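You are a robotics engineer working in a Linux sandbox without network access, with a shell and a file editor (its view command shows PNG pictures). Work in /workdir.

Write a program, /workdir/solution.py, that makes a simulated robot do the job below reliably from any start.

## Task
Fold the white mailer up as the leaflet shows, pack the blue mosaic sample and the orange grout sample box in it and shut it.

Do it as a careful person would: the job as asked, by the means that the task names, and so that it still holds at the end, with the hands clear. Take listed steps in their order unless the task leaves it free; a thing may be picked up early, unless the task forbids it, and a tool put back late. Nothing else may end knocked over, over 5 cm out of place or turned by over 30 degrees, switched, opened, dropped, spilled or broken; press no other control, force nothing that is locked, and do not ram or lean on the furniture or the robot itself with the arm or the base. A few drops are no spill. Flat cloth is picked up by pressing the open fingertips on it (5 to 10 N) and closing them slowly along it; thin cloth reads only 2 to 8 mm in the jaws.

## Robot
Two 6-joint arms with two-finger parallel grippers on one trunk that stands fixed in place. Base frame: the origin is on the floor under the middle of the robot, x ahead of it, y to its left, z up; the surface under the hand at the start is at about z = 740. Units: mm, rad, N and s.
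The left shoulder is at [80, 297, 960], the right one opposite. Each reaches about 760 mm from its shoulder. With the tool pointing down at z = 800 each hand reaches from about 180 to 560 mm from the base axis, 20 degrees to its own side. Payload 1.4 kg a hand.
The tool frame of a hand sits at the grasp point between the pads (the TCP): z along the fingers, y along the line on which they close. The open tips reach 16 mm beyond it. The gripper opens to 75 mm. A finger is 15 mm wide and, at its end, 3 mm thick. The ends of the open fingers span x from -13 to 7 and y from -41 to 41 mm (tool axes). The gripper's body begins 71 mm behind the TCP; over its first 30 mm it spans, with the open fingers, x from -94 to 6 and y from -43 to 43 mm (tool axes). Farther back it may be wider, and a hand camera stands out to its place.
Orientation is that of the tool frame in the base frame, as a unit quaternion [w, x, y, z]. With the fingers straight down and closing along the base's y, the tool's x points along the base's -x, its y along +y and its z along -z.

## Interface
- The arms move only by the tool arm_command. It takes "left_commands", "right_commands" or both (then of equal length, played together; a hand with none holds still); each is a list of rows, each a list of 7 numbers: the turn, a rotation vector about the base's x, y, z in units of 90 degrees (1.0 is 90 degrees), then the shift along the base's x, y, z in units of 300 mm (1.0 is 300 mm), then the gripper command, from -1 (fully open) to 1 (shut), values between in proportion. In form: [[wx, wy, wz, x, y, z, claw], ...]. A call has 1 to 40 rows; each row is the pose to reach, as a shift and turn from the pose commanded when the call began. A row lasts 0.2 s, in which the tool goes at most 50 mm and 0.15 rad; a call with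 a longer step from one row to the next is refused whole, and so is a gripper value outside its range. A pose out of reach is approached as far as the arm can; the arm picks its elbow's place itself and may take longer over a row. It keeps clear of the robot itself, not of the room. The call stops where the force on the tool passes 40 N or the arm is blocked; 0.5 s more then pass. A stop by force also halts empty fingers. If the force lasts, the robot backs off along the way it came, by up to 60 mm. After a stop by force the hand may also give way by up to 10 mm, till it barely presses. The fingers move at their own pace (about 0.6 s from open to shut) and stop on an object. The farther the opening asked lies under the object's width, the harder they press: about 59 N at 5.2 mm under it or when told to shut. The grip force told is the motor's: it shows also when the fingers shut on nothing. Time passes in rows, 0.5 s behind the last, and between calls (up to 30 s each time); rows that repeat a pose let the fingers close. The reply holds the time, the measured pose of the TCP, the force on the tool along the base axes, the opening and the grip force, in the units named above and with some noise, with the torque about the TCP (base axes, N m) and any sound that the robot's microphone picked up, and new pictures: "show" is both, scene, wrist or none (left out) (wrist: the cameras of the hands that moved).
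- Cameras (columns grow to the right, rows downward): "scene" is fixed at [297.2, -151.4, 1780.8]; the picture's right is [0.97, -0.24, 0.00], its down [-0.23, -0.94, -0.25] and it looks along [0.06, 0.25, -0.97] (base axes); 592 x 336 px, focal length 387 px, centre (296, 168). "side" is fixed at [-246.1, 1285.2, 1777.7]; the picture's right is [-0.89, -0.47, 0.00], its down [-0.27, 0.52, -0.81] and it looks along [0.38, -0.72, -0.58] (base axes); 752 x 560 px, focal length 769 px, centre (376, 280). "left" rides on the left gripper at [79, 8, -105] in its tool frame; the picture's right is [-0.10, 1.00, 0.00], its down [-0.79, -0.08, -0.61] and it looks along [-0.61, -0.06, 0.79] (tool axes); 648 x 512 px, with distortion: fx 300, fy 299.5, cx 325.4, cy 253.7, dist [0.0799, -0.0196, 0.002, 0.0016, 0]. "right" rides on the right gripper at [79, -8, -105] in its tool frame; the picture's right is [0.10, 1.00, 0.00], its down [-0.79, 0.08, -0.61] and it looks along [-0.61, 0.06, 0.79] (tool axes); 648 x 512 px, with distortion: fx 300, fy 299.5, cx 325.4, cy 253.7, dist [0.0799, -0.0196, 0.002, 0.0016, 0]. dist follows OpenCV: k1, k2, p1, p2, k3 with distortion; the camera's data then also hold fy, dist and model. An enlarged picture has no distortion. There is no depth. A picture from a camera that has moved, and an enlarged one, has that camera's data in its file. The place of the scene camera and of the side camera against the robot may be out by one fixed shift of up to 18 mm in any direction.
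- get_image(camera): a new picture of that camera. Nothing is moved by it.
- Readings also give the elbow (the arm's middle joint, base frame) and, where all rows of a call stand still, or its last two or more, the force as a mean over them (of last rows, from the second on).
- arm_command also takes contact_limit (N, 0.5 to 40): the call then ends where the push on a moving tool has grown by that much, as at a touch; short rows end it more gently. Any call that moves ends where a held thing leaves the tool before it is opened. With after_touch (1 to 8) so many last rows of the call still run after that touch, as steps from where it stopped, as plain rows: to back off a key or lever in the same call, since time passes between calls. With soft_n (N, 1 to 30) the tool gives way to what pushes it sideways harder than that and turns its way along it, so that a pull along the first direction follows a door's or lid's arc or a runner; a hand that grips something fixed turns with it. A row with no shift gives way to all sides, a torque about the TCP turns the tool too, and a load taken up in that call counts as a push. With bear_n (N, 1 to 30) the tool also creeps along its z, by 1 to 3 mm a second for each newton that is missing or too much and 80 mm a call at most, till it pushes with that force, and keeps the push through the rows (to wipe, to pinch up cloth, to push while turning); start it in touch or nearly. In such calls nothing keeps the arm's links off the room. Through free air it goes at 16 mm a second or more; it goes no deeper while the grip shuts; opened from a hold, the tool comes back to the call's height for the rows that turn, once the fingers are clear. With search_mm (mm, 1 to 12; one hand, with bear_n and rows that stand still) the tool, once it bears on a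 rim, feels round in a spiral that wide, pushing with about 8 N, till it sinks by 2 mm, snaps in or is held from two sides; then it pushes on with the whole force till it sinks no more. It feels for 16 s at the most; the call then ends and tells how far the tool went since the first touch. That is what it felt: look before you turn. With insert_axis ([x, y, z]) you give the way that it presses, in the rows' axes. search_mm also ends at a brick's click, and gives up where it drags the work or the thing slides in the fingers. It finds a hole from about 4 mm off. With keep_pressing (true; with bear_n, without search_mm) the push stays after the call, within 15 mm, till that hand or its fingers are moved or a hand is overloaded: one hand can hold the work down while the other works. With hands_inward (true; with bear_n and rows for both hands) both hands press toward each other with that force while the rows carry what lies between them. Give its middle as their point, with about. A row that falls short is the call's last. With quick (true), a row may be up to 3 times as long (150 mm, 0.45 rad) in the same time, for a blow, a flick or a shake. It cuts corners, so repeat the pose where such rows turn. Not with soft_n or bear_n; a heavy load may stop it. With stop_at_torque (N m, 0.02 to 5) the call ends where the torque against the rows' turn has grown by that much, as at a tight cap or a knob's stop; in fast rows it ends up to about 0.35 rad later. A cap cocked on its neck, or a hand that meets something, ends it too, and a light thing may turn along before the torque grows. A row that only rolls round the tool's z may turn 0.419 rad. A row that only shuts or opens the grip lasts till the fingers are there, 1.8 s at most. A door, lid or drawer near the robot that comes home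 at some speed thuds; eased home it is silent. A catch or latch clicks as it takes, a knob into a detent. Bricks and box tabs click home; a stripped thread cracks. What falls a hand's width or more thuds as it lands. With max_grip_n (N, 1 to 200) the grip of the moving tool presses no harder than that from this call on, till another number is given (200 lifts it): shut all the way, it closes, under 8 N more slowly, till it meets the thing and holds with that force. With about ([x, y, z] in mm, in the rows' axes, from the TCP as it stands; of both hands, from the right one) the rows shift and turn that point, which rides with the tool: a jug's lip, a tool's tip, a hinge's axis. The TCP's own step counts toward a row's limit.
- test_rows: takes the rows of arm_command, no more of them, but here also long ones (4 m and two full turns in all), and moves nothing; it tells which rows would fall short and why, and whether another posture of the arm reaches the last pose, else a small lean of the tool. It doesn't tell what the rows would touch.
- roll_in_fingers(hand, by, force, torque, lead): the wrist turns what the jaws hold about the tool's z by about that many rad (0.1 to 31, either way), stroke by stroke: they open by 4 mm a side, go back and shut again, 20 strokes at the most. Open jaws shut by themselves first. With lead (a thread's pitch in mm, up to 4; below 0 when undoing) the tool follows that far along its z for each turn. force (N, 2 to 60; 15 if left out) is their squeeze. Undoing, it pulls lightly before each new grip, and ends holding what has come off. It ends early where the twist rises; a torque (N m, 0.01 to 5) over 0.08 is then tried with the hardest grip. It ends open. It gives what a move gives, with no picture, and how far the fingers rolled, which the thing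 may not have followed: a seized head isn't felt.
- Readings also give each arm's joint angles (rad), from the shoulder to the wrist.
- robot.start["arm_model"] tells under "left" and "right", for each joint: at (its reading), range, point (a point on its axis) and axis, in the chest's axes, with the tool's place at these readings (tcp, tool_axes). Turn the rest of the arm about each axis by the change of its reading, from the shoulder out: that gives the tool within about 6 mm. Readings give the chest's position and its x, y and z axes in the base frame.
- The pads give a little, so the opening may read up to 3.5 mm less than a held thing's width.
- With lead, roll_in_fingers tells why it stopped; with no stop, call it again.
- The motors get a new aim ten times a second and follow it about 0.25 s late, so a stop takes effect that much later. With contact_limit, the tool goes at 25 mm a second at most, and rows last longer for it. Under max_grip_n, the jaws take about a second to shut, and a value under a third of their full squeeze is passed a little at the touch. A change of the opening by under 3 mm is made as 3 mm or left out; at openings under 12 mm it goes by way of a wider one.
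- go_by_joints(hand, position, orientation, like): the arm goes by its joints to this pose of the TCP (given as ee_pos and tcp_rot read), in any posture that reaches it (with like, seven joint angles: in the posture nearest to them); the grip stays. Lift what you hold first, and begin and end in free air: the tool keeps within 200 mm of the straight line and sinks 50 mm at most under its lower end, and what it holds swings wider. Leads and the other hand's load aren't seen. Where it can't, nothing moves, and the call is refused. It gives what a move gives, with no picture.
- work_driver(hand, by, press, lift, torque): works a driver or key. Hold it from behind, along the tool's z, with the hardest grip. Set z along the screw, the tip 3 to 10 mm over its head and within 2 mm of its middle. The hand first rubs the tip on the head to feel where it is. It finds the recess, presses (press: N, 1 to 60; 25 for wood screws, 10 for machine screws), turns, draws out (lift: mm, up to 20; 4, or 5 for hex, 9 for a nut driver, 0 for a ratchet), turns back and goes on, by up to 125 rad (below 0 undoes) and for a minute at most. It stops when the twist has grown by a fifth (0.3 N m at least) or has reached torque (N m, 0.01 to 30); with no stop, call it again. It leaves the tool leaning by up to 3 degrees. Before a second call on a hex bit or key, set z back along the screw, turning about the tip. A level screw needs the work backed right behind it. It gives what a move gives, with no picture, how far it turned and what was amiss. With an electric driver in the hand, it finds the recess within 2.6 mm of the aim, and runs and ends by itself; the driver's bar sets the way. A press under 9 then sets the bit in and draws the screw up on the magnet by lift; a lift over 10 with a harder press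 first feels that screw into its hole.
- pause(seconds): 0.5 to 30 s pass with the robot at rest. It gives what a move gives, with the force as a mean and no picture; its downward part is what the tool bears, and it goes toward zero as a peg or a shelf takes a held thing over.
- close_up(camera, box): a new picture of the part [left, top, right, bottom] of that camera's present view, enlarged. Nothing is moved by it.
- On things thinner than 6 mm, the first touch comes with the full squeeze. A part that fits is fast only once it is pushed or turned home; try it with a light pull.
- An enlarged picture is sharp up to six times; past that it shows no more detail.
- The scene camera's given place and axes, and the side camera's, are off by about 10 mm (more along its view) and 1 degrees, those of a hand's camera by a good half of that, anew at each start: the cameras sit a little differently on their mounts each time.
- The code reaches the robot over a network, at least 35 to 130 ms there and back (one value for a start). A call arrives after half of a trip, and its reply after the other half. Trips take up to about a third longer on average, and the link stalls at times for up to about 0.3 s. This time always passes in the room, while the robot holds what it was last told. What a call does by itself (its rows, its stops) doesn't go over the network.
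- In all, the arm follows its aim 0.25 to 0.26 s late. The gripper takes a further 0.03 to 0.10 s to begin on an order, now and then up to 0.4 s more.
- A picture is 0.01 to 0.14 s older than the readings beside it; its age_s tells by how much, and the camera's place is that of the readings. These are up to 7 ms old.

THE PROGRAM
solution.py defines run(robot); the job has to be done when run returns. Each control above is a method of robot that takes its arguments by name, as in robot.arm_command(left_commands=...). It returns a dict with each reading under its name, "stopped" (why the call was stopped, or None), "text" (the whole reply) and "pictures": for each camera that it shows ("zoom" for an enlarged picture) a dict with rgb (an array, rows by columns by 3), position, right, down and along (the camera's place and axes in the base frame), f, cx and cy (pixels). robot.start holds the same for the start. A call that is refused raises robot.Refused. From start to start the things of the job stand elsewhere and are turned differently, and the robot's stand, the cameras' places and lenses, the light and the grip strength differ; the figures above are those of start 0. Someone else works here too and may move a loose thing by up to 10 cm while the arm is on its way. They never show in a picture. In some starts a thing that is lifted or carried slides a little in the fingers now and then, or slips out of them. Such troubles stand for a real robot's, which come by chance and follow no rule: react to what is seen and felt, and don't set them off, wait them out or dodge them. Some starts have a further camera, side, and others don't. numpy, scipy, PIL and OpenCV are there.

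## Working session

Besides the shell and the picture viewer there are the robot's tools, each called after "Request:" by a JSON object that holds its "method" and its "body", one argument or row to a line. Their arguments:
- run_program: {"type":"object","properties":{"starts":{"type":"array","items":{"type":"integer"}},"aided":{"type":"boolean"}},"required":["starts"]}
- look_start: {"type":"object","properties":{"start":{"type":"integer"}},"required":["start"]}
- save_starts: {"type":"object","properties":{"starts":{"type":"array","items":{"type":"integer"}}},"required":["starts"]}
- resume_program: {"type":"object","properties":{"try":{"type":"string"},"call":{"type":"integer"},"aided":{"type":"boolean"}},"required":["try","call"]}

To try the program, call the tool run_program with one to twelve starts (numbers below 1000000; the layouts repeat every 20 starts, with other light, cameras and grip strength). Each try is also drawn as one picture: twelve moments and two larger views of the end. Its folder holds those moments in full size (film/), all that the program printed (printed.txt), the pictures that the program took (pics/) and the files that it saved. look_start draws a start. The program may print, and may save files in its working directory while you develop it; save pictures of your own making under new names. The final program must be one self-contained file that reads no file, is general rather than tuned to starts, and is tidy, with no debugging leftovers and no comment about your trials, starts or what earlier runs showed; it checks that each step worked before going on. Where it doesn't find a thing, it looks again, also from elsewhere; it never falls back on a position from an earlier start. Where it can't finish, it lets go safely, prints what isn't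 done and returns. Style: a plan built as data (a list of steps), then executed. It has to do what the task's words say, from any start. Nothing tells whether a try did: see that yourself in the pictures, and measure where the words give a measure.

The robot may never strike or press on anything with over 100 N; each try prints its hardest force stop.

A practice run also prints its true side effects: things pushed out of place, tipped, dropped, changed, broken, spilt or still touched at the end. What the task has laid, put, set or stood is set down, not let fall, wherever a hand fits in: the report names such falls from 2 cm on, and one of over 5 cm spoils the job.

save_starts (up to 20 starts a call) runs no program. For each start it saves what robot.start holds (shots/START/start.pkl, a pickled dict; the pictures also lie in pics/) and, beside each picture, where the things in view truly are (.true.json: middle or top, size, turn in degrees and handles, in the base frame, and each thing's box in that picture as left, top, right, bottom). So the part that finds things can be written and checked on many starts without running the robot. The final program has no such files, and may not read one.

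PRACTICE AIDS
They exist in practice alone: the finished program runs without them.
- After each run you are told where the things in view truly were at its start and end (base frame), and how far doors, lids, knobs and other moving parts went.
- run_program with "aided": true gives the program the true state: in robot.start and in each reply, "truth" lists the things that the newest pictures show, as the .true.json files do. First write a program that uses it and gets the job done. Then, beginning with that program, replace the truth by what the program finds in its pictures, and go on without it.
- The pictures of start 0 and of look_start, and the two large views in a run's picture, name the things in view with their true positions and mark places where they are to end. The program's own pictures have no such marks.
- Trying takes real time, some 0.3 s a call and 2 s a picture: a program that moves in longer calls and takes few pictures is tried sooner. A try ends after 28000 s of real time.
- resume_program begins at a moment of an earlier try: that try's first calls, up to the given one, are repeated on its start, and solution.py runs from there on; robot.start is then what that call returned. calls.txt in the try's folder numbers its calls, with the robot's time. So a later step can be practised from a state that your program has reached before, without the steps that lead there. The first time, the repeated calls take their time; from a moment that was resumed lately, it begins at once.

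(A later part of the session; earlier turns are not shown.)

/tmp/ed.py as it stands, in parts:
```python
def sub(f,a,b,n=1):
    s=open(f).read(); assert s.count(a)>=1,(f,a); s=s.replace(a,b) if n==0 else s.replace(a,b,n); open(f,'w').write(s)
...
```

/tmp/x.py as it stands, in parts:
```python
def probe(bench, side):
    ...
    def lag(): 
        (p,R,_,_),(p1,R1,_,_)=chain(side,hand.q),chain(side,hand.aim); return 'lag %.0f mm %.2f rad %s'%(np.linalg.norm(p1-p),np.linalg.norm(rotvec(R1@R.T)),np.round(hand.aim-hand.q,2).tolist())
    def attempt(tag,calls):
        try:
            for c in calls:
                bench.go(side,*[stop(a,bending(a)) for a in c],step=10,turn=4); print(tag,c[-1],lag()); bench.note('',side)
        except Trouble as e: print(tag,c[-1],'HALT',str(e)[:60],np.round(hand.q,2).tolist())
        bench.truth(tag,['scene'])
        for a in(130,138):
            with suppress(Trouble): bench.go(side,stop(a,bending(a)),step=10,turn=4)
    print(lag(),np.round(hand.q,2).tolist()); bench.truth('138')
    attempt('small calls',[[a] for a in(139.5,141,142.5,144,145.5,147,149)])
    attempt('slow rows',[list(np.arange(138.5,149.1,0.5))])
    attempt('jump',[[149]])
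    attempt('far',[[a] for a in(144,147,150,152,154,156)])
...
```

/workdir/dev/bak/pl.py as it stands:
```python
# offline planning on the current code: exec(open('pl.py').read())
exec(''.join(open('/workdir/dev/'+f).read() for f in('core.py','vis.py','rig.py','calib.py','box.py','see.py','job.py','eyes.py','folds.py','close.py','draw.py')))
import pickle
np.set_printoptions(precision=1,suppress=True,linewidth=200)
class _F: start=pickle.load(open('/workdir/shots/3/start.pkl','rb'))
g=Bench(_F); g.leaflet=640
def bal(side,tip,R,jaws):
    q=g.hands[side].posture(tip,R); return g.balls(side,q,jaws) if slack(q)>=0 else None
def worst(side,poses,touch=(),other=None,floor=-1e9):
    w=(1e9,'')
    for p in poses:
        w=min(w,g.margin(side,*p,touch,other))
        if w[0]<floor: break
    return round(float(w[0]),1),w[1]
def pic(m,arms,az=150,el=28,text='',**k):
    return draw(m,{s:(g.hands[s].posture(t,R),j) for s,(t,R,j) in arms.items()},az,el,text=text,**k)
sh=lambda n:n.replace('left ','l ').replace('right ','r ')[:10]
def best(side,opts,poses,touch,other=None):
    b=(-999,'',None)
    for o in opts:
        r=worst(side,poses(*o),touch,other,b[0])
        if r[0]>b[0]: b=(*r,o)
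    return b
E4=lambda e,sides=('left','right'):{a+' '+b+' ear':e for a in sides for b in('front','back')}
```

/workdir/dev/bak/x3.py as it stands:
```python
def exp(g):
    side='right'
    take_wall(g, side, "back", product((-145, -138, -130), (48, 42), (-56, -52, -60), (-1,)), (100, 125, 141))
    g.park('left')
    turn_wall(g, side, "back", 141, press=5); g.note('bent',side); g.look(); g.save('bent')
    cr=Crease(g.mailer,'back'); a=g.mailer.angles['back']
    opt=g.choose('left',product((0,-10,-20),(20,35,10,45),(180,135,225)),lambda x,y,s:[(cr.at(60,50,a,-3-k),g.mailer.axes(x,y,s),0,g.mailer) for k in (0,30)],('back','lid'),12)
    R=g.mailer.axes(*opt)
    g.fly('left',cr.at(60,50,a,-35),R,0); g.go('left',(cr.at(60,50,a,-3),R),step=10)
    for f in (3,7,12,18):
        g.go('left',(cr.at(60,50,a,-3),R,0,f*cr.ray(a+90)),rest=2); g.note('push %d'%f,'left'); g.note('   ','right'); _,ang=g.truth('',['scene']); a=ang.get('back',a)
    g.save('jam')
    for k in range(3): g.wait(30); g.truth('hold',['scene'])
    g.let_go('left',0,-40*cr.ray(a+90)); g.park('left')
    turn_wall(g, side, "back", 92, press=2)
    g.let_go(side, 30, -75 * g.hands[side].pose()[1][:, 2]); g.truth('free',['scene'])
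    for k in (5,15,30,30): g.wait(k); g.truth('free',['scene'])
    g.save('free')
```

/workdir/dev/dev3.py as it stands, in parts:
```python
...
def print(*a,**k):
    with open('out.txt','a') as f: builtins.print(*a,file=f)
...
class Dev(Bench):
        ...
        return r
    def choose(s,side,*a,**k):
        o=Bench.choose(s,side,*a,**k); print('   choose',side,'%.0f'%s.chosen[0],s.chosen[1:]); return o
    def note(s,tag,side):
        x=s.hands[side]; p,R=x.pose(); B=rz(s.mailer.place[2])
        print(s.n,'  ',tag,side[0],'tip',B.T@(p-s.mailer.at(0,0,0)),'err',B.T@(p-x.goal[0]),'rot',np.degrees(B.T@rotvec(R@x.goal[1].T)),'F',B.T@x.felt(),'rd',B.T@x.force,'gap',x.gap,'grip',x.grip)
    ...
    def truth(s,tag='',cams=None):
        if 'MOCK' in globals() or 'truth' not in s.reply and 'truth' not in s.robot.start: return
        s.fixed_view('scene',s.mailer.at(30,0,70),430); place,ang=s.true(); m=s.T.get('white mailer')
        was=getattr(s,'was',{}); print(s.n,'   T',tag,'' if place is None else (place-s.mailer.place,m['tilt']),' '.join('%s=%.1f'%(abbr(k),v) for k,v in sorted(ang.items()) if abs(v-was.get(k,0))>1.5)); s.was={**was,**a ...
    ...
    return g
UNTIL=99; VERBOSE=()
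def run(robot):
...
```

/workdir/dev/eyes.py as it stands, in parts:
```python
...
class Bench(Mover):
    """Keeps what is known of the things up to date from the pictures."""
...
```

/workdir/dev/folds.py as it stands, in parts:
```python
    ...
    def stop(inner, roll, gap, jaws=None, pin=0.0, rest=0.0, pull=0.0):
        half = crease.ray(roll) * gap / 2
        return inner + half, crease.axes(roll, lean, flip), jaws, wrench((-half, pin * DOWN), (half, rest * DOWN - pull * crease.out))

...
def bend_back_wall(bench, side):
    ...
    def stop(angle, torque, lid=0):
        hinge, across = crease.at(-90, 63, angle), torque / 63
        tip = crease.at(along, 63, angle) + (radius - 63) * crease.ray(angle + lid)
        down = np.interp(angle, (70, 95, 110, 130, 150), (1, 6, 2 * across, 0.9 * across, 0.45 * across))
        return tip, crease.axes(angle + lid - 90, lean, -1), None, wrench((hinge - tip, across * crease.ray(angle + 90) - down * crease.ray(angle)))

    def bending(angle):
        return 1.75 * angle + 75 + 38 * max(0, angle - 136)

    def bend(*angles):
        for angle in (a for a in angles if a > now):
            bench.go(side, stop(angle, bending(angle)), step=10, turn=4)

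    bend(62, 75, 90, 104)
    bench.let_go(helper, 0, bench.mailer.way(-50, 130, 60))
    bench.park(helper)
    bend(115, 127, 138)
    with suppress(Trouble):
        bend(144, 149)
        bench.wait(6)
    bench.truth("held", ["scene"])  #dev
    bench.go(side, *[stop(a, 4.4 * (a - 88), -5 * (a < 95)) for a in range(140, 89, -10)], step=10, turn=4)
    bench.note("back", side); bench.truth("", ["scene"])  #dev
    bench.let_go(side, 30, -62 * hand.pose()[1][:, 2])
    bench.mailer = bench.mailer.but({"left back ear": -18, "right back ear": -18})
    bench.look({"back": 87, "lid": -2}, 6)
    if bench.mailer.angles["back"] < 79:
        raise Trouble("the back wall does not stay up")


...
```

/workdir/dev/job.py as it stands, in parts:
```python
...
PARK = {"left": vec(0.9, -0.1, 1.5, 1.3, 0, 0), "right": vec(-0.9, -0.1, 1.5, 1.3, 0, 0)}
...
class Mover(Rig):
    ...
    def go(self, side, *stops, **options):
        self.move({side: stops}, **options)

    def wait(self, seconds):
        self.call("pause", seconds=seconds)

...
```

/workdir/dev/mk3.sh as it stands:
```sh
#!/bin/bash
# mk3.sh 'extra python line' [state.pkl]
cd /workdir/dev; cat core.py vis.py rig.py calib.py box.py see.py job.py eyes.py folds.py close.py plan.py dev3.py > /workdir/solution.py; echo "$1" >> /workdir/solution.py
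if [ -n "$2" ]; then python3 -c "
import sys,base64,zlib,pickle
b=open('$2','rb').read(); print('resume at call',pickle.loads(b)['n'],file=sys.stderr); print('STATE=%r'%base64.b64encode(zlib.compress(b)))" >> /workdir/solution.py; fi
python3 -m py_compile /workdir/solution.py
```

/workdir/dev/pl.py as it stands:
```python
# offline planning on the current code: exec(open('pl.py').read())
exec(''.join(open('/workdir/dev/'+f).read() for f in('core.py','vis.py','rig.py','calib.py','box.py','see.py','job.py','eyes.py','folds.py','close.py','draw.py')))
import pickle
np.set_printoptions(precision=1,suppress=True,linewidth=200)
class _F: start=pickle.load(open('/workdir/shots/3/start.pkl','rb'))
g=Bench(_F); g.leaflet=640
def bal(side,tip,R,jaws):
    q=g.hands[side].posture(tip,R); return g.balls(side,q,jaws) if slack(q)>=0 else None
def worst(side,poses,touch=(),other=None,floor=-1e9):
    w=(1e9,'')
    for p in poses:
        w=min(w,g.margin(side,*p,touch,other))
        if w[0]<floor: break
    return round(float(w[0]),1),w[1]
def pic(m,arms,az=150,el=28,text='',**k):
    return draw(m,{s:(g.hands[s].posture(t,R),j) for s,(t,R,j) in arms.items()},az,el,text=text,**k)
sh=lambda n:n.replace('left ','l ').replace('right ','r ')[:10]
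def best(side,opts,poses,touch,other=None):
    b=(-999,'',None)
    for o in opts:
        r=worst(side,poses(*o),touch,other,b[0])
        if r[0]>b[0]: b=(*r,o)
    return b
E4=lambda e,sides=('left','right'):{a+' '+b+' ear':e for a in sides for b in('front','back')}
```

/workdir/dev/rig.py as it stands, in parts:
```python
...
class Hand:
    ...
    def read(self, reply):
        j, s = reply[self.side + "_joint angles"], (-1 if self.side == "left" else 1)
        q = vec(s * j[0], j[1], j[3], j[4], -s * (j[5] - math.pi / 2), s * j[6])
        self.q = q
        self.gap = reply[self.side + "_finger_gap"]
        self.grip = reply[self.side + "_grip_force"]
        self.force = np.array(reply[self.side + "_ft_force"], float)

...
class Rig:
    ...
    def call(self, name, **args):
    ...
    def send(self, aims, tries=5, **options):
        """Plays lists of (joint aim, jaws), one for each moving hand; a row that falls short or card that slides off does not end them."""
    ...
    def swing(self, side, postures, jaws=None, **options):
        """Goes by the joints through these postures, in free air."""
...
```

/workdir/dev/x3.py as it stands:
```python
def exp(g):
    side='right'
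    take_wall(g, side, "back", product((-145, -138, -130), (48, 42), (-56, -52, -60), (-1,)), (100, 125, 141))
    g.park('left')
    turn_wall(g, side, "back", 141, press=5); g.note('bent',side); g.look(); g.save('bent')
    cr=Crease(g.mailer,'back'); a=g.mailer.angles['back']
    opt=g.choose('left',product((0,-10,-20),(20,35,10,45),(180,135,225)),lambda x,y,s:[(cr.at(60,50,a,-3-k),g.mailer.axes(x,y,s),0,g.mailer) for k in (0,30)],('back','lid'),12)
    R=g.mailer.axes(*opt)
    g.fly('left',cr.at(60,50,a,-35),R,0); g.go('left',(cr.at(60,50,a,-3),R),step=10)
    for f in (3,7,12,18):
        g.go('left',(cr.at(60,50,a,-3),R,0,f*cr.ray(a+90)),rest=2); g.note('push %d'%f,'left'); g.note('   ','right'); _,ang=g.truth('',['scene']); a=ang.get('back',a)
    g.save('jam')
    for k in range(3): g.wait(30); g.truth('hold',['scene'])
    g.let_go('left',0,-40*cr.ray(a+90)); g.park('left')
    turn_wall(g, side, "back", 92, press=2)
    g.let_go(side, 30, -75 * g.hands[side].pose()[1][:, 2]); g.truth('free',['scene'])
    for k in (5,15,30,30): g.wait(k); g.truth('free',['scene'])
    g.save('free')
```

```bash
cd /workdir/dev; python3 /tmp/t4.py; grep -l "blocked" /workdir/runs/*/out.txt | tr '\n' ' '; grep -B3 "blocked" /workdir/runs/076*/out.txt /workdir/runs/075*/out.txt | sed 's/  */ /g' | cut -c1-220 | head -30
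```

```text
bend 450 127 lead [0.01, 0.05, 0.04, 0.21, 0.01, 0.04] nudge [0.0, 0.0, 0.0, 0.0, -0.0, 0.0] off 104 mm 0.31 rad room free 93 lead 76 (r=32)
bend 450 138 lead [0.01, 0.06, 0.04, 0.23, 0.02, 0.05] nudge [0.0, -0.0, 0.0, 0.0, -0.0, 0.0] off 115 mm 0.35 rad room free 56 lead 39 (r=32)
bend 450 144 lead [0.01, 0.09, 0.06, 0.35, 0.03, 0.08] nudge [0.0, 0.0, -0.0, -0.0, 0.0, 0.0] off 171 mm 0.52 rad room free 38 lead 19 (r=32)
bend 450 149 lead [0.01, 0.11, 0.07, 0.45, 0.04, 0.11] nudge [-0.03, -0.01, -0.01, 0.0, 0.0, -0.0] off 201 mm 0.62 rad room free 26 lead 4 (r=32)
bend 437 127 lead [0.01, 0.05, 0.04, 0.21, 0.01, 0.04] nudge [-0.0, -0.0, 0.0, 0.0, -0.0, -0.0] off 104 mm 0.31 rad room free 96 lead 78 (r=32)
bend 437 138 lead [0.01, 0.06, 0.04, 0.24, 0.02, 0.05] nudge [-0.0, -0.0, 0.0, -0.0, 0.0, -0.0] off 116 mm 0.35 rad room free 58 lead 41 (r=32)
bend 437 144 lead [0.01, 0.09, 0.06, 0.36, 0.03, 0.08] nudge [0.0, 0.0, 0.0, 0.0, 0.0, -0.0] off 173 mm 0.53 rad room free 39 lead 21 (r=32)
bend 437 149 lead [0.01, 0.11, 0.07, 0.45, 0.03, 0.11] nudge [-0.03, -0.01, -0.01, 0.0, -0.0, 0.0] off 205 mm 0.64 rad room free 27 lead 6 (r=32)
old press 27 lead [0.0, 0.19, 0.12, 0.31, 0.06, -0.02] nudge [0.0, -0.0, -0.0, 0.0, 0.0, 0.0] off 231 mm 0.63 rad room free 97 lead 66 (r=22)
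old press 31 lead [0.0, 0.22, 0.13, 0.36, 0.07, -0.02] nudge [0.0, 0.0, -0.0, -0.0, 0.0, -0.0] off 263 mm 0.73 rad room free 97 lead 65 (r=22)
new press 23 lead [-0.03, 0.16, 0.08, 0.18, 0.01, -0.02] nudge [-0.0, 0.0, -0.0, 0.0, 0.0, 0.0] off 170 mm 0.43 rad room free 103 lead 86 (r=22)
new press 29 lead [-0.03, 0.2, 0.1, 0.23, 0.01, -0.02] nudge [-0.0, -0.0, -0.0, 0.0, -0.0, 0.0] off 212 mm 0.54 rad room free 103 lead 86 (r=22)
[404.1 265.8  -0.9] [-13.9 101.3  28.1]
hold 3 lead [0.0, 0.01, 0.01, 0.02, 0.0, -0.0] nudge [0.0, 0.0, -0.0, 0.0, -0.0, 0.0] off 15 mm 0.05 rad room free 46 lead 38 (r=22)
hold 12 lead [0.0, 0.05, 0.04, 0.1, 0.01, -0.0] nudge [0.0, -0.0, -0.0, 0.0, 0.0, 0.0] off 57 mm 0.18 rad room free 46 lead 13 (r=22)
hold 3 lead [0.0, 0.01, 0.01, 0.02, -0.01, -0.0] nudge [0.0, 0.0, 0.0, -0.0, 0.0, 0.0] off 13 mm 0.04 rad room free 17 lead 9 (r=22)
hold 12 lead [0.0, 0.04, 0.03, 0.09, -0.02, -0.0] nudge [0.0, -0.01, -0.02, -0.06, 0.0, -0.01] off 28 mm 0.09 rad room free 17 lead -15 (r=22)
[397.2 255.7  -1.8] [ -5.2 100.5  26.5]
hold 3 lead [0.0, 0.01, 0.01, 0.02, 0.0, 0.0] nudge [0.0, 0.0, 0.0, 0.0, 0.0, -0.0] off 14 mm 0.04 rad room free 55 lead 47 (r=22)
hold 12 lead [0.0, 0.05, 0.04, 0.09, 0.02, 0.0] nudge [0.0, -0.0, 0.0, 0.0, 0.0, -0.0] off 56 mm 0.18 rad room free 55 lead 22 (r=22)
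hold 3 lead [0.0, 0.01, 0.01, 0.02, -0.0, 0.0] nudge [0.0, 0.0, -0.0, 0.0, 0.0, -0.0] off 13 mm 0.04 rad room free 31 lead 23 (r=22)
hold 12 lead [0.0, 0.04, 0.03, 0.09, -0.01, 0.0] nudge [0.0, -0.0, -0.0, -0.01, 0.0, -0.0] off 50 mm 0.16 rad room free 31 lead -1 (r=22)
hold 3 lead [0.0, 0.01, 0.01, 0.02, -0.01, -0.0] nudge [0.0, 0.0, 0.0, 0.0, 0.0, 0.0] off 12 mm 0.04 rad room free 12 lead 5 (r=22)
hold 12 lead [0.0, 0.04, 0.03, 0.07, -0.03, -0.0] nudge [0.01, -0.01, -0.02, -0.06, 0.02, -0.01] off 23 mm 0.07 rad room free 12 lead -15 (r=22)
/workdir/runs/034_start3/out.txt /workdir/runs/073_start3/out.txt /workdir/runs/076_start26/out.txt /workdir/runs/076_start30/out.txt /workdir/runs/077_start37/out.txt /workdir/runs/078_start37/out.txt /workdir/runs/076_start26/out.txt-461 T (array([-2. , 1.7, 1. ]), 0) 
/workdir/runs/076_start26/out.txt-462 press 27 r tip [ 11.4 -93.5 9.7] err [-4.6 -1.2 -6.4] rot [-1.1 1.9 1. ] F [ 1.9 -0.9 -19.1] rd [ 3.3 2.3 26.5] gap 15.5 grip 0.0
/workdir/runs/076_start26/out.txt-463 T (array([-2. , 1.7, 1. ]), 0) 
/workdir/runs/076_start26/out.txt:TEXT 464 ['stopped in row 3 (right hand): the arm was blocked; the commanded pose is now the measured one']
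/workdir/runs/076_start26/out.txt:fold and lock the right side: the arm was stopped: stopped in row 3 (right hand): the arm was blocked; the commanded pose is now the measured one
--
/workdir/runs/076_start30/out.txt-346 t=525 look 4 101/827 [468.2 342.7 3.9] err [ 9.5 14.1 -2.3] dbt 0.9 F=67(58) LO=1(-20) LT=103(42) LI=-5(57) RT=0(8) RI=0(7)
/workdir/runs/076_start30/out.txt-353 t=592 look 5 112/783 [459. 341.8 6.5] err [11.4 15.1 -0.7] dbt 0.9 F=71(62) LFE=40(-2) LBE=91(87) LO=88(-18)~4 LT=75(44)~8 LI=98(60)~8 RBE=-0(-4) RT=0(9) RI=0(8)
/workdir/runs/076_start30/out.txt- choose left 30 ('left top', (-32,))
/workdir/runs/076_start30/out.txt:TEXT 356 ['stopped in row 3 (left hand): the arm was blocked; the commanded pose is now the measured one']
/workdir/runs/076_start30/out.txt:fold and lock the left side: the arm was stopped: stopped in row 3 (left hand): the arm was blocked; the commanded pose is now the measured one
```

```bash
cd /workdir/dev; python3 - <<'E'
x=open('/tmp/x.py').read()
x=x.replace("def attempt(tag,calls):","def attempt(tag,calls,rest=1):").replace("for a in c],step=10,turn=4); print","for a in c],step=10,turn=4,rest=rest); print").replace("bench.note('',side)","bench.note('',side); rest or bench.wait(1)")
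a=x.index("    attempt('small calls'"); b=x.index("PLAN[4]")
x=x[:a]+"""    attempt('rest0',[[144],[149]],0)
    attempt('rest8',[[149]],8)
    attempt('rest8 144',[[141],[142.5],[144],[145.5]],8)
    attempt('rest0 far',[[149],[152],[156]],0)
"""+x[b:]
open('/tmp/x2.py','w').write(x)
E
./mk3.sh "$(cat /tmp/x2.py)" ../runs/077_start37/state_04.pkl
```

```text
resume at call 110
```

Request:
{"method": "resume_program", "body": {
  "try": "077_start37",
  "call": 110,
  "aided": true
}}

```text
start 37: the program ran to its end; ended at 219 s after 45 calls; force stops 0; side effects: sample mailer right dust is still touched; picture: runs/079_start37/film.png
truly, at the start (base frame, mm): white mailer middle [296.0, 219.0, 741.0], turned -84.0 degrees; blue mosaic sample middle [244.0, -138.0, 760.0], turned 162.0 degrees; white mailer inside top [300.0, 220.0, 743.0], turned -84.0 degrees; orange grout sample box middle [213.0, -222.0, 761.0], turned 157.0 degrees; white mailer right inner wall middle [316.0, 16.0, 741.0], turned to 0.0 degrees (shut 90.0, open 0.0); white mailer back wall middle [391.0, 229.0, 741.0], turned to -0.0 degrees (shut 90.0, open 0.0); white mailer left outer wall middle [283.0, 354.0, 741.0], turned to 0.0 degrees (shut 90.0, open 0.0); white mailer front wall middle [201.0, 210.0, 741.0], turned to 0.0 degrees (shut 90.0, open 0.0); white mailer right wall top middle [313.0, 50.0, 741.0], turned to 0.0 degrees (shut 90.0, open 0.0); sample board middle [228.0, -180.0, 746.0], turned 160.0 degrees; white mailer left back ear middle [377.0, 357.0, 741.0], turned to 0.0 degrees (shut 90.0, open 0.0); white mailer left wall top middle [280.0, 388.0, 741.0], turned to 0.0 degrees (shut 90.0, open 0.0); white mailer left front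 ear middle [190.0, 338.0, 741.0], turned to -0.0 degrees (shut 90.0, open 0.0); white mailer right outer wall middle [310.0, 85.0, 741.0], turned to 0.0 degrees (shut 90.0, open 0.0); white mailer right front ear middle [215.0, 82.0, 741.0], turned to -0.0 degrees (shut 90.0, open 0.0); white mailer left inner wall middle [276.0, 423.0, 741.0], turned to 0.0 degrees (shut 90.0, open 0.0)
truly, at the end (base frame, mm): white mailer middle [447.0, 277.0, 741.0], turned -98.0 degrees; blue mosaic sample middle [244.0, -138.0, 760.0], turned 162.0 degrees; white mailer inside top [451.0, 276.0, 743.0], turned -98.0 degrees; orange grout sample box middle [213.0, -222.0, 761.0], turned 157.0 degrees; white mailer right lid wing middle [398.0, 167.0, 823.0], turned to -0.1 degrees (shut 90.0, open 0.0); white mailer right outer wall middle [428.0, 143.0, 742.0], turned to 0.2 degrees (shut 90.0, open 0.0); white mailer right back ear middle [474.0, 144.0, 766.0], turned to -17.0 degrees (shut 90.0, open 0.0); white mailer right wall top middle [423.0, 109.0, 742.0], turned to 0.2 degrees (shut 90.0, open 0.0); white mailer right front ear middle [336.0, 163.0, 743.0], turned to 1.1 degrees (shut 90.0, open 0.0); white mailer right inner wall middle [419.0, 75.0, 742.0], turned to 0.0 degrees (shut 90.0, open 0.0); white mailer lid middle [415.0, 281.0, 822.0], turned to -5.9 degrees (shut 90.0, open 0.0); white mailer back wall middle [485.0, 271.0, 761.0], turned to 143.1 degrees (shut 90.0, open 0.0); white mailer front wall middle [353.0, 290.0, 742.0], turned to 1.1 degrees (shut 90.0, open 0.0); white mailer tuck flap middle [350.0, 291.0, 883.0], turned to -0.0 degrees (shut 90.0, open 0.0); white mailer left lid wing middle [430.0, 396.0, 823.0], turned to 0.1 degrees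 (shut 90.0, open 0.0); white mailer left back ear middle [509.0, 397.0, 766.0], turned to -16.4 degrees (shut 90.0, open 0.0)
truly, parts that move: white mailer right inner wall turns from 90 (shut) to 0 (open) degrees: 0 at the start, 0 to 0 on the way, 0 at the end; white mailer back wall turns from 90 (shut) to 0 (open) degrees: -0 at the start, -0 to 148.5 on the way, 143.1 at the end; white mailer left outer wall turns from 90 (shut) to 0 (open) degrees: 0 at the start, -2.4 to 1.6 on the way, -2.4 at the end; white mailer front wall turns from 90 (shut) to 0 (open) degrees: 0 at the start, 0 to 1.7 on the way, 1.1 at the end; white mailer right wall top turns from 90 (shut) to 0 (open) degrees: 0 at the start, 0 to 0.3 on the way, 0.2 at the end; white mailer left back ear turns from 90 (shut) to 0 (open) degrees: 0 at the start, -29.6 to 18.1 on the way, -16.4 at the end; white mailer left wall top turns from 90 (shut) to 0 (open) degrees: 0 at the start, 0 to 1.6 on the way, 1.6 at the end; white mailer left front ear turns from 90 (shut) to 0 (open) degrees: -0 at the start, -0 to 1.3 on the way, 1.3 at the end
```

```bash
cd /workdir/dev; cat ../runs/079_start37/out.txt | sed 's/  */ /g' | cut -c1-200
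```

```text
resume off 0.001
STEP 4 probe call 111
 choose right 15 ('reach', (-106, 103, -69))
117 wing grip r tip [ 115.7 -106.2 86.7] err [-2.4 -0.2 -2.5] rot [-0.2 0.4 0.1] F [-0.4 -0.1 -0.2] rd [0.6 0.8 0.3] gap 2.0 grip 59.9
 choose left 18 ('lid', (-35, 15, 225))
123 t=169 look 2 294/362 [449.7 256.7 -12.8] err [-0.9 0.4 0.4] dbt 1.3 F=-3(1) B=55(54)~1
lag 114 mm 0.33 rad [0.0, 0.07, 0.04, 0.22, 0.01, 0.03] [0.96, 0.88, 2.07, -1.22, 0.12, -0.84]
134 T 138 (array([-3.1, -0.3, -0.4]), 1) B=136.8 LBE=-0.6 L=1.8 RBE=-2.8 RW=-0.6
rest0 144 lag 168 mm 0.48 rad [0.0, 0.11, 0.06, 0.31, 0.02, 0.05]
135 r tip [ -22.7 -103.8 62.9] err [-6.1 2.4 2.8] rot [0.1 0.5 0.2] F [ -0.8 0.2 -12.5] rd [-1. -2.2 14.9] gap 2.0 grip 59.9
TEXT 137 ['stopped in row 2 (right hand): the arm was blocked; the commanded pose is now the measured one']
rest0 149 HALT stopped in row 2 (right hand): the arm was blocked; the comm [1.0, 0.99, 2.07, -1.42, 0.04, -1.02]
138 T rest0 (array([-7. , 1.8, 1.6]), 1) B=141.6 LBE=-16.2 L=6.7 RBE=-15.5 RW=2.2
TEXT 141 ['stopped in row 11 (right hand): the arm was blocked; the commanded pose is now the measured one']
rest8 149 HALT stopped in row 11 (right hand): the arm was blocked; the com [0.99, 1.01, 2.0, -1.39, 0.09, -1.01]
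142 T rest8 (array([-2.7, 16.7, 3.6]), 0) LBE=-18.0 RBE=-18.2
rest8 144 141 lag 142 mm 0.40 rad [0.01, 0.06, 0.1, 0.23, -0.03, 0.04]
145 r tip [-21.1 -93.2 58.2] err [-7.7 13. -6. ] rot [-0.1 1.4 2.9] F [ -8.4 -21.2 -3. ] rd [-4.1 -3.7 14.4] gap 2.0 grip 60.3
rest8 144 142.5 lag 141 mm 0.40 rad [0.01, 0.05, 0.11, 0.23, -0.04, 0.04]
146 r tip [-24.1 -91.9 57.8] err [-9.1 14.3 -4.4] rot [-0.5 2.3 3.3] F [ -9. -23.6 -2.3] rd [ 0.3 0.3 11.6] gap 2.0 grip 59.7
rest8 144 144 lag 162 mm 0.46 rad [0.0, 0.07, 0.11, 0.27, -0.03, 0.05]
147 r tip [-27. -91.8 54.7] err [-10.4 14.4 -5.3] rot [-0.4 2. 3.1] F [ -8.4 -21.4 -4.8] rd [-1.4 -3.6 15.4] gap 2.0 grip 59.9
rest8 144 145.5 lag 165 mm 0.47 rad [0.0, 0.07, 0.12, 0.28, -0.04, 0.05]
148 r tip [-25.2 -93. 53.2] err [-7.1 13.2 -4.8] rot [-0.8 2.8 3.1] F [ -8.6 -22.7 -4.5] rd [-2. -2.7 15.1] gap 2.0 grip 60.1
149 T rest8 144 (array([-5.8, 14.8, 2.6]), 0) B=148.5 LBE=-29.6 L=-4.2 RBE=-29.4 RW=-0.3
TEXT 152 ['stopped in row 3 (right hand): the arm was blocked; the commanded pose is now the measured one']
rest0 far 149 HALT stopped in row 3 (right hand): the arm was blocked; the comm [1.0, 1.01, 2.0, -1.38, 0.07, -1.0]
153 T rest0 far (array([-4.7, 17.8, 3.6]), 0) B=142.8 LBE=-20.3 L=5.2 RBE=-20.6 RW=3.0
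```

```bash
cd /workdir/dev; cat /tmp/ed.py; python3 - <<'E'
exec(open('/tmp/ed.py').read())
sub('dev3.py',"    def choose(s,side,*a,**k):","""    def send(s,aims,*a,**k):
        Bench.send(s,aims,*a,**k)
        if s.k in TRACE:
            for side in aims: s.note('trace lag %s'%np.round((s.hands[side].aim-s.hands[side].q)*1000).astype(int).tolist(),side)
    def choose(s,side,*a,**k):""")
sub('dev3.py',"UNTIL=99; VERBOSE=()","UNTIL=99; VERBOSE=TRACE=()")
sub('folds.py','''    bend(115, 127, 138)
    with suppress(Trouble):
        bend(144, 149)
        bench.wait(6)
    bench.truth("held", ["scene"])  #dev
''','''    bend(115, 127, 138)
    with suppress(Trouble):
        bend(144, *[149] * 28, 144)
    bench.truth("held", ["scene"])  #dev
''')
sub('folds.py','''    def bend(*angles):
        for angle in (a for a in angles if a > now):
            bench.go(side, stop(angle, bending(angle)), step=10, turn=4)

    bend(62, 75, 90, 104)
''','''    def bend(*angles):
        bench.go(side, *[stop(a, bending(a)) for a in angles if a > min(now, 100)], step=10, turn=4)

    bend(62, 75, 90, 104)
''')
sub('folds.py','bend(144, *[149] * 28, 144)','bend(144, *[149] * 28, 141)')
E
./mk3.sh "UNTIL=6; TRACE=(5,); ATTEMPTS=1" ../runs/077_start37/state_05.pkl
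```

```text
def sub(f,a,b,n=1):
    s=open(f).read(); assert s.count(a)>=1,(f,a); s=s.replace(a,b) if n==0 else s.replace(a,b,n); open(f,'w').write(s)
def between(f,a,b,new):
    s=open(f).read(); i=s.index(a); j=s.index(b,i+1) if b else len(s); open(f,'w').write(s[:i]+new+s[j:])resume at call 203
```

Request:
{"method": "resume_program", "body": {
  "try": "077_start37",
  "call": 203,
  "aided": true
}}

```text
start 37: the program ran to its end; ended at 330 s after 25 calls; force stops 0; side effects: none; picture: runs/080_start37/film.png
truly, at the start (base frame, mm): white mailer middle [296.0, 219.0, 741.0], turned -84.0 degrees; blue mosaic sample middle [244.0, -138.0, 760.0], turned 162.0 degrees; white mailer inside top [300.0, 220.0, 743.0], turned -84.0 degrees; orange grout sample box middle [213.0, -222.0, 761.0], turned 157.0 degrees; white mailer right inner wall middle [316.0, 16.0, 741.0], turned to 0.0 degrees (shut 90.0, open 0.0); white mailer back wall middle [391.0, 229.0, 741.0], turned to -0.0 degrees (shut 90.0, open 0.0); white mailer left outer wall middle [283.0, 354.0, 741.0], turned to 0.0 degrees (shut 90.0, open 0.0); white mailer front wall middle [201.0, 210.0, 741.0], turned to 0.0 degrees (shut 90.0, open 0.0); white mailer right wall top middle [313.0, 50.0, 741.0], turned to 0.0 degrees (shut 90.0, open 0.0); sample board middle [228.0, -180.0, 746.0], turned 160.0 degrees; white mailer left back ear middle [377.0, 357.0, 741.0], turned to 0.0 degrees (shut 90.0, open 0.0); white mailer left wall top middle [280.0, 388.0, 741.0], turned to 0.0 degrees (shut 90.0, open 0.0); white mailer left front ear middle [190.0, 338.0, 741.0], turned to -0.0 degrees (shut 90.0, open 0.0); white mailer right outer wall middle [310.0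, 85.0, 741.0], turned to 0.0 degrees (shut 90.0, open 0.0); white mailer right front ear middle [215.0, 82.0, 741.0], turned to -0.0 degrees (shut 90.0, open 0.0); white mailer left inner wall middle [276.0, 423.0, 741.0], turned to 0.0 degrees (shut 90.0, open 0.0)
truly, at the end (base frame, mm): white mailer middle [420.0, 283.0, 742.0], turned -90.0 degrees; blue mosaic sample middle [244.0, -138.0, 760.0], turned 162.0 degrees; white mailer inside top [424.0, 283.0, 743.0], turned -90.0 degrees; orange grout sample box middle [213.0, -222.0, 761.0], turned 157.0 degrees; white mailer left front ear middle [325.0, 410.0, 750.0], turned to 16.5 degrees (shut 90.0, open 0.0); white mailer left outer wall middle [419.0, 418.0, 742.0], turned to 0.0 degrees (shut 90.0, open 0.0); white mailer left wall top middle [419.0, 453.0, 742.0], turned to 0.5 degrees (shut 90.0, open 0.0); white mailer front wall middle [325.0, 283.0, 742.0], turned to -0.0 degrees (shut 90.0, open 0.0); white mailer left inner wall middle [419.0, 488.0, 742.0], turned to 0.5 degrees (shut 90.0, open 0.0); white mailer left back ear middle [489.0, 412.0, 771.0], turned to -2.3 degrees (shut 90.0, open 0.0); white mailer left lid wing middle [506.0, 399.0, 866.0], turned to 0.1 degrees (shut 90.0, open 0.0); white mailer back wall middle [489.0, 284.0, 773.0], turned to 80.4 degrees (shut 90.0, open 0.0); white mailer lid middle [506.0, 284.0, 865.0], turned to -1.3 degrees (shut 90.0, open 0.0); white mailer right front ear middle [326.0, 154.0, 742.0], turned to 1.2 degrees (shut 90.0, open 0.0); white mailer right outer wall middle [420.0, 148.0, 742.0], turned to 0.2 degrees (shut 90.0, open 0.0); white mailer tuck flap middle [523.0, 284.0, 954.0], turned to -0.0 degrees (shut 90.0, open 0.0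)
truly, parts that move: white mailer right inner wall turns from 90 (shut) to 0 (open) degrees: 0 at the start, 0 to 0 on the way, 0 at the end; white mailer back wall turns from 90 (shut) to 0 (open) degrees: -0 at the start, -0 to 142.7 on the way, 80.4 at the end; white mailer left outer wall turns from 90 (shut) to 0 (open) degrees: 0 at the start, -2.8 to 1.4 on the way, 0 at the end; white mailer front wall turns from 90 (shut) to 0 (open) degrees: 0 at the start, 0 to 2.1 on the way, -0 at the end; white mailer right wall top turns from 90 (shut) to 0 (open) degrees: 0 at the start, 0 to 0.3 on the way, 0.3 at the end; white mailer left back ear turns from 90 (shut) to 0 (open) degrees: 0 at the start, -14.8 to 18.2 on the way, -2.3 at the end; white mailer left wall top turns from 90 (shut) to 0 (open) degrees: 0 at the start, 0 to 1.8 on the way, 0.5 at the end; white mailer left front ear turns from 90 (shut) to 0 (open) degrees: -0 at the start, -0 to 37.4 on the way, 16.5 at the end
```

```bash
cd /workdir/dev; cat ../runs/080_start37/out.txt | sed 's/  */ /g; s/ rd \[[^]]*\]//' | cut -c1-200
```

```text
resume off 0.004
STEP 5 lift a front ear call 204
205 trace lag [64, 33, -114, 68, -101, 42] r tip [-165. -802.8 306. ] err [ -9.8 4.6 -20.3] rot [ 3.2 -3.2 -0.6] F [-4.9 2.8 9.8] gap 29.9 grip 0.1
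 choose left 36 ('lid', (0, 1))
206 trace lag [2, -59, 47, -5, -1, -19] l tip [-83.4 129.3 30.7] err [ 5.8 -1.5 -15.2] rot [-1.2 1.2 -2.2] F [ 0.1 -0.2 0.5] gap 66.0 grip 0.1
210 t=304 look 4 403/452 [413.8 280.9 -2.2] err [-1.3 -0.2 0. ] dbt 0.9 
211 trace lag [12, -43, 76, -49, -7, -18] l tip [-81.8 131.4 4.3] err [ 8.2 1.5 -4.8] rot [-0.8 1.4 -2.1] F [ 0. 0.2 -7.5] gap 65.6 grip 0.1
212 trace lag [19, -61, 83, -17, 7, -34] l tip [-81.5 131.2 3.6] err [ 8.5 1.2 -5.6] rot [ 0.3 -1.3 -1.4] F [-0.7 0.4 -4.6] gap 65.8 grip 0.1
213 trace lag [20, -74, 85, 38, 18, -40] l tip [-82.5 131.1 3.9] err [ 7.5 1.1 -5.2] rot [-0. -1.5 -0.4] F [-2.3 0. -0.1] gap 65.8 grip 0.1
214 trace lag [16, -81, 61, 14, 13, -33] l tip [-108.3 124.3 5.5] err [-18.3 -5.7 -3.6] rot [-1. 3.2 0.3] F [-0.7 0.3 2. ] gap 66.0 grip 0.0
215 trace lag [-2, -57, 34, -120, -21, 1] l tip [-109.2 123.3 6.1] err [-19.2 -6.6 -1.5] rot [-2.2 6.7 -0.7] F [ 3.6 0.6 -3.4] gap 65.8 grip 0.1
216 trace lag [5, -64, 57, -124, -21, -13] l tip [-108.9 124.4 6.1] err [-18.9 -5.6 0. ] rot [-2.1 6.6 -0.5] F [ 2.9 0.5 -6.2] gap 65.8 grip 0.0
217 trace lag [20, 11, 104, -198, -5, 6] l tip [-110.5 125.7 3.6] err [-1.6 1.3 -2.5] rot [ 0.4 3.8 -1.5] F [ 0.4 2.7 -28.2] gap 65.3 grip 0.1
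218 trace lag [17, 11, 103, -196, -3, -11] l tip [-110.6 126.3 3.3] err [-1.7 1.8 -2.8] rot [ 0.2 3.7 -1.4] F [ 0.6 2.4 -27.4] gap 62.6 grip 2.4
219 trace lag [4, 21, 114, -135, -100, -37] l tip [-111.3 124.5 2.7] err [-2.4 0. -3.4] rot [ 0.3 3.8 -1.8] F [ 0.2 -3.5 -27.9] gap 62.6 grip 2.2
220 trace lag [0, 21, 114, -135, -100, -38] l tip [-112. 126.1 2.7] err [-3.1 1.6 -3.4] rot [ 0.2 3.8 -1.5] F [ 0.4 -3.6 -27.6] gap 61.0 grip 9.3
220 squeeze l tip [-112. 126.1 2.7] err [-3.1 1.6 -3.4] rot [ 0.2 3.8 -1.5] F [ 0.4 -3.6 -27.6] gap 61.0 grip 9.3
221 trace lag [-27, 22, 106, -152, -223, -87] l tip [-111.5 120.6 19. ] err [ 0.5 -0.3 -2. ] rot [-0.8 4.2 -0.1] F [ 2.4 -4. -18.3] gap 59.5 grip 0.1
221 rolled l tip [-111.5 120.6 19. ] err [ 0.5 -0.3 -2. ] rot [-0.8 4.2 -0.1] F [ 2.4 -4. -18.3] gap 59.5 grip 0.1
223 trace lag [2, -49, 67, -82, -15, -40] l tip [-105.2 127.8 27.8] err [6.3 6.9 8.6] rot [ 1.1 4.5 -2.3] F [ 1.6 2. -5.6] gap 74.6 grip 0.1
224 trace lag [-14, -94, 42, 5, 4, -32] l tip [-104.1 119.6 45.8] err [ 7.4 1.4 -13.4] rot [-1.1 2.4 -0.6] F [ 1.1 -4.1 5.7] gap 75.0 grip 0.0
228 t=330 look 4 385/426 [412.2 279.9 -0.5] err [-1.8 1.8 0.7] dbt 0.9 LFE=17(16)~1
```

```bash
cd /workdir/dev; grep -h "^TEXT" /workdir/runs/07[5-7]*/out.txt | sed 's/^TEXT [0-9]* //; s/row [0-9]*/row N/; s/[0-9]\+ mm/N mm/' | cut -c1-170 | sort | uniq -c | sort -rn | head -20; python3 - <<'E'
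x=open('/tmp/x2.py').read()
a=x.index("    attempt('rest0',"); b=x.index("PLAN[4]")
x=x[:a]+"""    L=bench.hands['left']
    def wiggle(tag):
        bench.swing('left',[PARK['left']+0.12]); a=L.aim-L.q; bench.swing('left',[PARK['left']]); b=L.aim-L.q; print(tag,'left offset',np.round((a+b)/2*1000).tolist(),'band',np.round((a-b)/2*1000).tolist())
    def sync(s):
        r=bench.reply; h=bench.hands[s]; q=h.q; t=bench.now
        o=bench.call('go_by_joints',hand=s,position=list(r[s+'_ee_pos']),orientation=list(r[s+'_tcp_rot']),like=list(r[s+'_joint angles'])); h.aim=q
        print('sync',s,'dt',bench.now-t,np.round((h.q-q)*1000).tolist(),h.gap,h.grip,[l for l in o['text'].split('\\n') if not l.startswith(('left','right'))])
    wiggle('first')
    bench.go(side,*[stop(a,bending(a)) for a in(144,*[149]*28,141)],step=10,turn=4); bench.note('held',side); bench.truth('held')
    wiggle('after hold')
    with suppress(Trouble): bench.go(side,stop(152,bending(152)),rest=5)
    print(bench.reply['text'][:400]); print(list(bench.reply))
    wiggle('after block')
    sync('left'); sync('right'); wiggle('after sync')
    bench.go(side,stop(138,bending(138))); print(lag()); bench.note('138',side)
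    with suppress(Trouble): bench.go(side,stop(152,bending(152)),rest=5)
    sync('left'); sync('right'); wiggle('after block+sync')
    bench.go(side,stop(138,bending(138))); print(lag()); bench.note('138',side)
    bench.go(side, *[stop(a, 4.4 * (a - 88), -5 * (a < 95)) for a in range(140, 89, -10)], step=10, turn=4)
    bench.note("back", side); bench.truth("", ["scene"])
"""+x[b:]
open('/tmp/x3.py','w').write(x)
E
./mk3.sh "$(cat /tmp/x3.py)" ../runs/077_start37/state_04.pkl
```

```text
     18 ['heard: click, click']
      4 ['stopped in row N (right hand): the arm was blocked; the commanded pose is now the measured one']
      3 ['the left forearm leant on something, up to 12 N']
      3 ["left hand out of reach, approached as far as the arm can: row N (row 1: the arm would meet the robot's body; short by 13.N mm and 0.052 rad)"]
      2 ['stopped in row N (right hand): the held thing left the tool; the commanded pose is now the measured one']
      2 ['stopped in row N (right hand): the force on the tool passed its limit at 40 N (the readings are from after the stop); the commanded pose is now the me']
      2 ['stopped in row N (left hand): the force on the tool passed its limit at 45 N (the readings are from after the stop); the commanded pose is now the mea']
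      1 ['the left forearm leant on something, up to 9 N']
      1 ['the left forearm leant on something, up to 6 N']
      1 ['the left forearm leant on something, up to 14 N']
      1 ['the left forearm leant on something, up to 13 N']
      1 ['the left forearm leant on something, up to 11 N']
      1 ['the left forearm leant on something, up to 10 N']
      1 ['stopped in row N (right hand): the force on the tool passed its limit at 72 N (the readings are from after the stop); the commanded pose is now the me']
      1 ['stopped in row N (right hand): the force on the tool passed its limit at 55 N (the readings are from after the stop); the commanded pose is now the me']
      1 ['stopped in row N (left hand): the held thing left the tool; the commanded pose is now the measured one']
      1 ['stopped in row N (left hand): the force on the tool passed its limit at 133 N (the readings are from after the stop); the commanded pose is now the me']
      1 ['stopped in row N (left hand): the arm was blocked; the commanded pose is now the measured one']
      1 ['right hand out of reach, approached as far as the arm can: row N (row 1: the arm is stretched; short by 20.N mm and 0.035 rad)']
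      1 ['heard: click, click', 'stopped in row N (right hand): the force on the tool passed its limit at 40 N (the readings are from after the stop); the commanded pose is now tresume at call 110
```

Request:
{"method": "resume_program", "body": {
  "try": "077_start37",
  "call": 110,
  "aided": true
}}

```text
start 37: the program ran to its end; ended at 228 s after 46 calls; force stops 0; side effects: sample mailer right dust is still touched; picture: runs/081_start37/film.png
truly, at the start (base frame, mm): white mailer middle [296.0, 219.0, 741.0], turned -84.0 degrees; blue mosaic sample middle [244.0, -138.0, 760.0], turned 162.0 degrees; white mailer inside top [300.0, 220.0, 743.0], turned -84.0 degrees; orange grout sample box middle [213.0, -222.0, 761.0], turned 157.0 degrees; white mailer right inner wall middle [316.0, 16.0, 741.0], turned to 0.0 degrees (shut 90.0, open 0.0); white mailer back wall middle [391.0, 229.0, 741.0], turned to -0.0 degrees (shut 90.0, open 0.0); white mailer left outer wall middle [283.0, 354.0, 741.0], turned to 0.0 degrees (shut 90.0, open 0.0); white mailer front wall middle [201.0, 210.0, 741.0], turned to 0.0 degrees (shut 90.0, open 0.0); white mailer right wall top middle [313.0, 50.0, 741.0], turned to 0.0 degrees (shut 90.0, open 0.0); sample board middle [228.0, -180.0, 746.0], turned 160.0 degrees; white mailer left back ear middle [377.0, 357.0, 741.0], turned to 0.0 degrees (shut 90.0, open 0.0); white mailer left wall top middle [280.0, 388.0, 741.0], turned to 0.0 degrees (shut 90.0, open 0.0); white mailer left front ear middle [190.0, 338.0, 741.0], turned to -0.0 degrees (shut 90.0, open 0.0); white mailer right outer wall middle [310.0, 85.0, 741.0], turned to 0.0 degrees (shut 90.0, open 0.0); white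 mailer right front ear middle [215.0, 82.0, 741.0], turned to -0.0 degrees (shut 90.0, open 0.0); white mailer left inner wall middle [276.0, 423.0, 741.0], turned to 0.0 degrees (shut 90.0, open 0.0)
truly, at the end (base frame, mm): white mailer middle [446.0, 263.0, 742.0], turned -100.0 degrees; blue mosaic sample middle [244.0, -138.0, 760.0], turned 162.0 degrees; white mailer inside top [450.0, 262.0, 744.0], turned -100.0 degrees; orange grout sample box middle [213.0, -222.0, 761.0], turned 157.0 degrees; white mailer right lid wing middle [498.0, 135.0, 868.0], turned to 0.7 degrees (shut 90.0, open 0.0); white mailer right back ear middle [496.0, 124.0, 771.0], turned to -14.7 degrees (shut 90.0, open 0.0); white mailer lid middle [519.0, 249.0, 867.0], turned to -1.6 degrees (shut 90.0, open 0.0); white mailer right outer wall middle [422.0, 130.0, 742.0], turned to 0.6 degrees (shut 90.0, open 0.0); white mailer right wall top middle [416.0, 96.0, 742.0], turned to 0.2 degrees (shut 90.0, open 0.0); white mailer back wall middle [511.0, 251.0, 774.0], turned to 86.3 degrees (shut 90.0, open 0.0); white mailer right inner wall middle [410.0, 62.0, 742.0], turned to 0.0 degrees (shut 90.0, open 0.0); white mailer tuck flap middle [527.0, 247.0, 957.0], turned to -0.0 degrees (shut 90.0, open 0.0); white mailer right front ear middle [331.0, 153.0, 743.0], turned to 1.1 degrees (shut 90.0, open 0.0); mailer leaflet middle [711.0, 42.0, 873.0], turned -90.0 degrees; white mailer front wall middle [353.0, 280.0, 743.0], turned to 1.2 degrees (shut 90.0, open 0.0); white mailer left lid wing middle [540.0, 363.0, 869.0], turned to 0.1 degrees (shut 90.0, open 0.0)
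truly, parts that move: white mailer right inner wall turns from 90 (shut) to 0 (open) degrees: 0 at the start, 0 to 0 on the way, 0 at the end; white mailer back wall turns from 90 (shut) to 0 (open) degrees: -0 at the start, -0 to 147.9 on the way, 86.3 at the end; white mailer left outer wall turns from 90 (shut) to 0 (open) degrees: 0 at the start, -2.6 to 1.3 on the way, -2.6 at the end; white mailer front wall turns from 90 (shut) to 0 (open) degrees: 0 at the start, 0 to 1.8 on the way, 1.2 at the end; white mailer right wall top turns from 90 (shut) to 0 (open) degrees: 0 at the start, 0 to 0.2 on the way, 0.2 at the end; white mailer left back ear turns from 90 (shut) to 0 (open) degrees: 0 at the start, -29.6 to 18 on the way, -21.2 at the end; white mailer left wall top turns from 90 (shut) to 0 (open) degrees: 0 at the start, 0 to 1.6 on the way, 1.6 at the end; white mailer left front ear turns from 90 (shut) to 0 (open) degrees: -0 at the start, -0 to 1.3 on the way, 1.3 at the end
```

```bash
cd /workdir/dev; cat ../runs/081_start37/out.txt | sed 's/  */ /g' | cut -c1-420
```

```text
resume off 0.001
STEP 4 probe call 111
 choose right 15 ('reach', (-106, 103, -69))
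117 wing grip r tip [ 114.4 -107.5 85.1] err [-3.7 -1.5 -4. ] rot [-0.6 0.6 0.2] F [0.5 1.3 0.3] rd [-3.1 -3.1 0.5] gap 2.0 grip 59.8
 choose left 18 ('lid', (-35, 15, 225))
123 t=169 look 2 281/356 [452.3 257.7 -12.8] err [-0.3 0.4 0.4] dbt 1.3 F=-5(1) B=55(54)~1
lag 114 mm 0.33 rad [0.0, 0.07, 0.04, 0.22, 0.01, 0.03] [0.95, 0.89, 2.06, -1.21, 0.13, -0.85]
134 T 138 (array([-4.7, -0.3, -0.4]), 1) B=136.6 LBE=0.6 L=2.0 RBE=-2.4 RW=-0.9
first left offset [7.0, -1.0, 3.0, -4.0, -4.0, 8.0] band [-1.0, 1.0, 24.0, -0.0, 10.0, 3.0]
137 held r tip [ -20.6 -105.9 54.7] err [-8.8 1.6 -8.2] rot [-0.8 0.3 1.9] F [ -0.4 -0.4 -11.1] rd [0.1 3. 6. ] gap 2.0 grip 60.3
138 T held (array([-5.7, 1.7, 1.6]), 0) B=147.9 LBE=-29.4 L=-6.3 RBE=-29.4
after hold left offset [0.0, 3.0, -7.0, 3.0, 2.0, -4.0] band [-1.0, 8.0, 18.0, -2.0, 8.0, 1.0]
TEXT 141 ['stopped in row 8 (right hand): the arm was blocked; the commanded pose is now the measured one']
t: 204.2
left_ee_pos: [240.2, 524.8, 1086.6]
left_tcp_rot: [0.202, -0.423, 0.878, 0.096]
left_ft_force: [-0.6, 1.0, 0.3]
left_mean force: [-0.26, 0.56, -1.01]
left_torque: [0.04, 0.01, 0.01]
left_finger_gap: 0.0
left_grip_force: 28.3
left_joint angles: [-0.897, -0.11, 0.0, 1.515, 1.285, 1.567, 0.002]
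left_elbow: [54.1, 293.2, 1222.2]
right_ee_pos: [389.8, 154.8, 822.4]
right_tcp_rot: [0.686, -0.63
['stopped', 'text', 't', 'left_ee_pos', 'left_tcp_rot', 'left_ft_force', 'left_mean force', 'left_torque', 'left_finger_gap', 'left_grip_force', 'left_joint angles', 'left_elbow', 'right_ee_pos', 'right_tcp_rot', 'right_ft_force', 'right_mean force', 'right_torque', 'right_finger_gap', 'right_grip_force', 'right_joint angles', 'right_elbow', "right joints allow a turn about the tool's z of", 'chest position', 'chest 
after block left offset [5.0, -13.0, -23.0, 4.0, -8.0, 1.0] band [4.0, 8.0, 5.0, 11.0, 4.0, 10.0]
sync left dt 0.8000000000000114 [4.0, 0.0, 0.0, 0.0, 1.0, 0.0] 0.0 28.2 ['t: 208.3', 'chest position: [0.0, -0.1, 960.1]', 'chest axes: [[1.0, 0.0, 0.0], [0.0, 1.0, 0.0], [0.0, 0.0, 1.0]]', 'stops so far: 1']
sync right dt 0.799999999999983 [-2.0, 0.0, 0.0, -10.0, -3.0, -4.0] 2.0 60.0 ['t: 209.1', 'chest position: [0.0, -0.1, 960.1]', 'chest axes: [[1.0, 0.0, 0.0], [0.0, 1.0, 0.0], [0.0, 0.0, 1.0]]', 'stops so far: 1']
after sync left offset [-5.0, -2.0, 4.0, -4.0, 3.0, -3.0] band [3.0, 14.0, 2.0, 9.0, 4.0, 6.0]
lag 89 mm 0.28 rad [-0.01, 0.05, 0.03, 0.19, -0.0, 0.05]
148 138 r tip [ -19.1 -106.2 60.2] err [-10.5 1.2 -6.6] rot [-1.5 1. 2.3] F [ 0.6 1.1 -8.4] rd [-2. -1.3 7. ] gap 2.0 grip 60.2
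TEXT 149 ['stopped in row 9 (right hand): the arm was blocked; the commanded pose is now the measured one']
sync left dt 0.799999999999983 [0.0, 0.0, 0.0, 0.0, -2.0, 0.0] 0.0 28.5 ['t: 218.1', 'chest position: [0.0, -0.1, 960.1]', 'chest axes: [[1.0, 0.0, 0.0], [0.0, 1.0, 0.0], [0.0, 0.0, 1.0]]', 'stops so far: 2']
sync right dt 0.8000000000000114 [-2.0, -2.0, 2.0, -10.0, -2.0, -3.0] 2.0 60.5 ['t: 218.9', 'chest position: [0.0, -0.1, 960.1]', 'chest axes: [[1.0, 0.0, 0.0], [0.0, 1.0, 0.0], [0.0, 0.0, 1.0]]', 'stops so far: 2']
after block+sync left offset [-5.0, 4.0, -4.0, 0.0, 3.0, -5.0] band [9.0, 8.0, 12.0, 6.0, 7.0, 11.0]
lag 89 mm 0.29 rad [-0.01, 0.04, 0.02, 0.21, -0.01, 0.06]
154 138 r tip [ -19.9 -105.7 60.4] err [-11.3 1.7 -6.4] rot [-0.9 0.8 2.6] F [ 1.2 2.1 -9.4] rd [-1.7 1.2 5.2] gap 2.0 grip 59.7
155 back r tip [ 61.3 -108.6 95.7] err [-5.7 -1.1 -3.3] rot [-0.4 0.5 0.9] F [-0.2 -1.8 -4.6] rd [ 0.1 -0.2 4. ] gap 2.0 grip 59.8
156 T (array([-12.7, -0.2, 1.6]), 0) B=86.3 L=-1.6 RBE=-14.7
```

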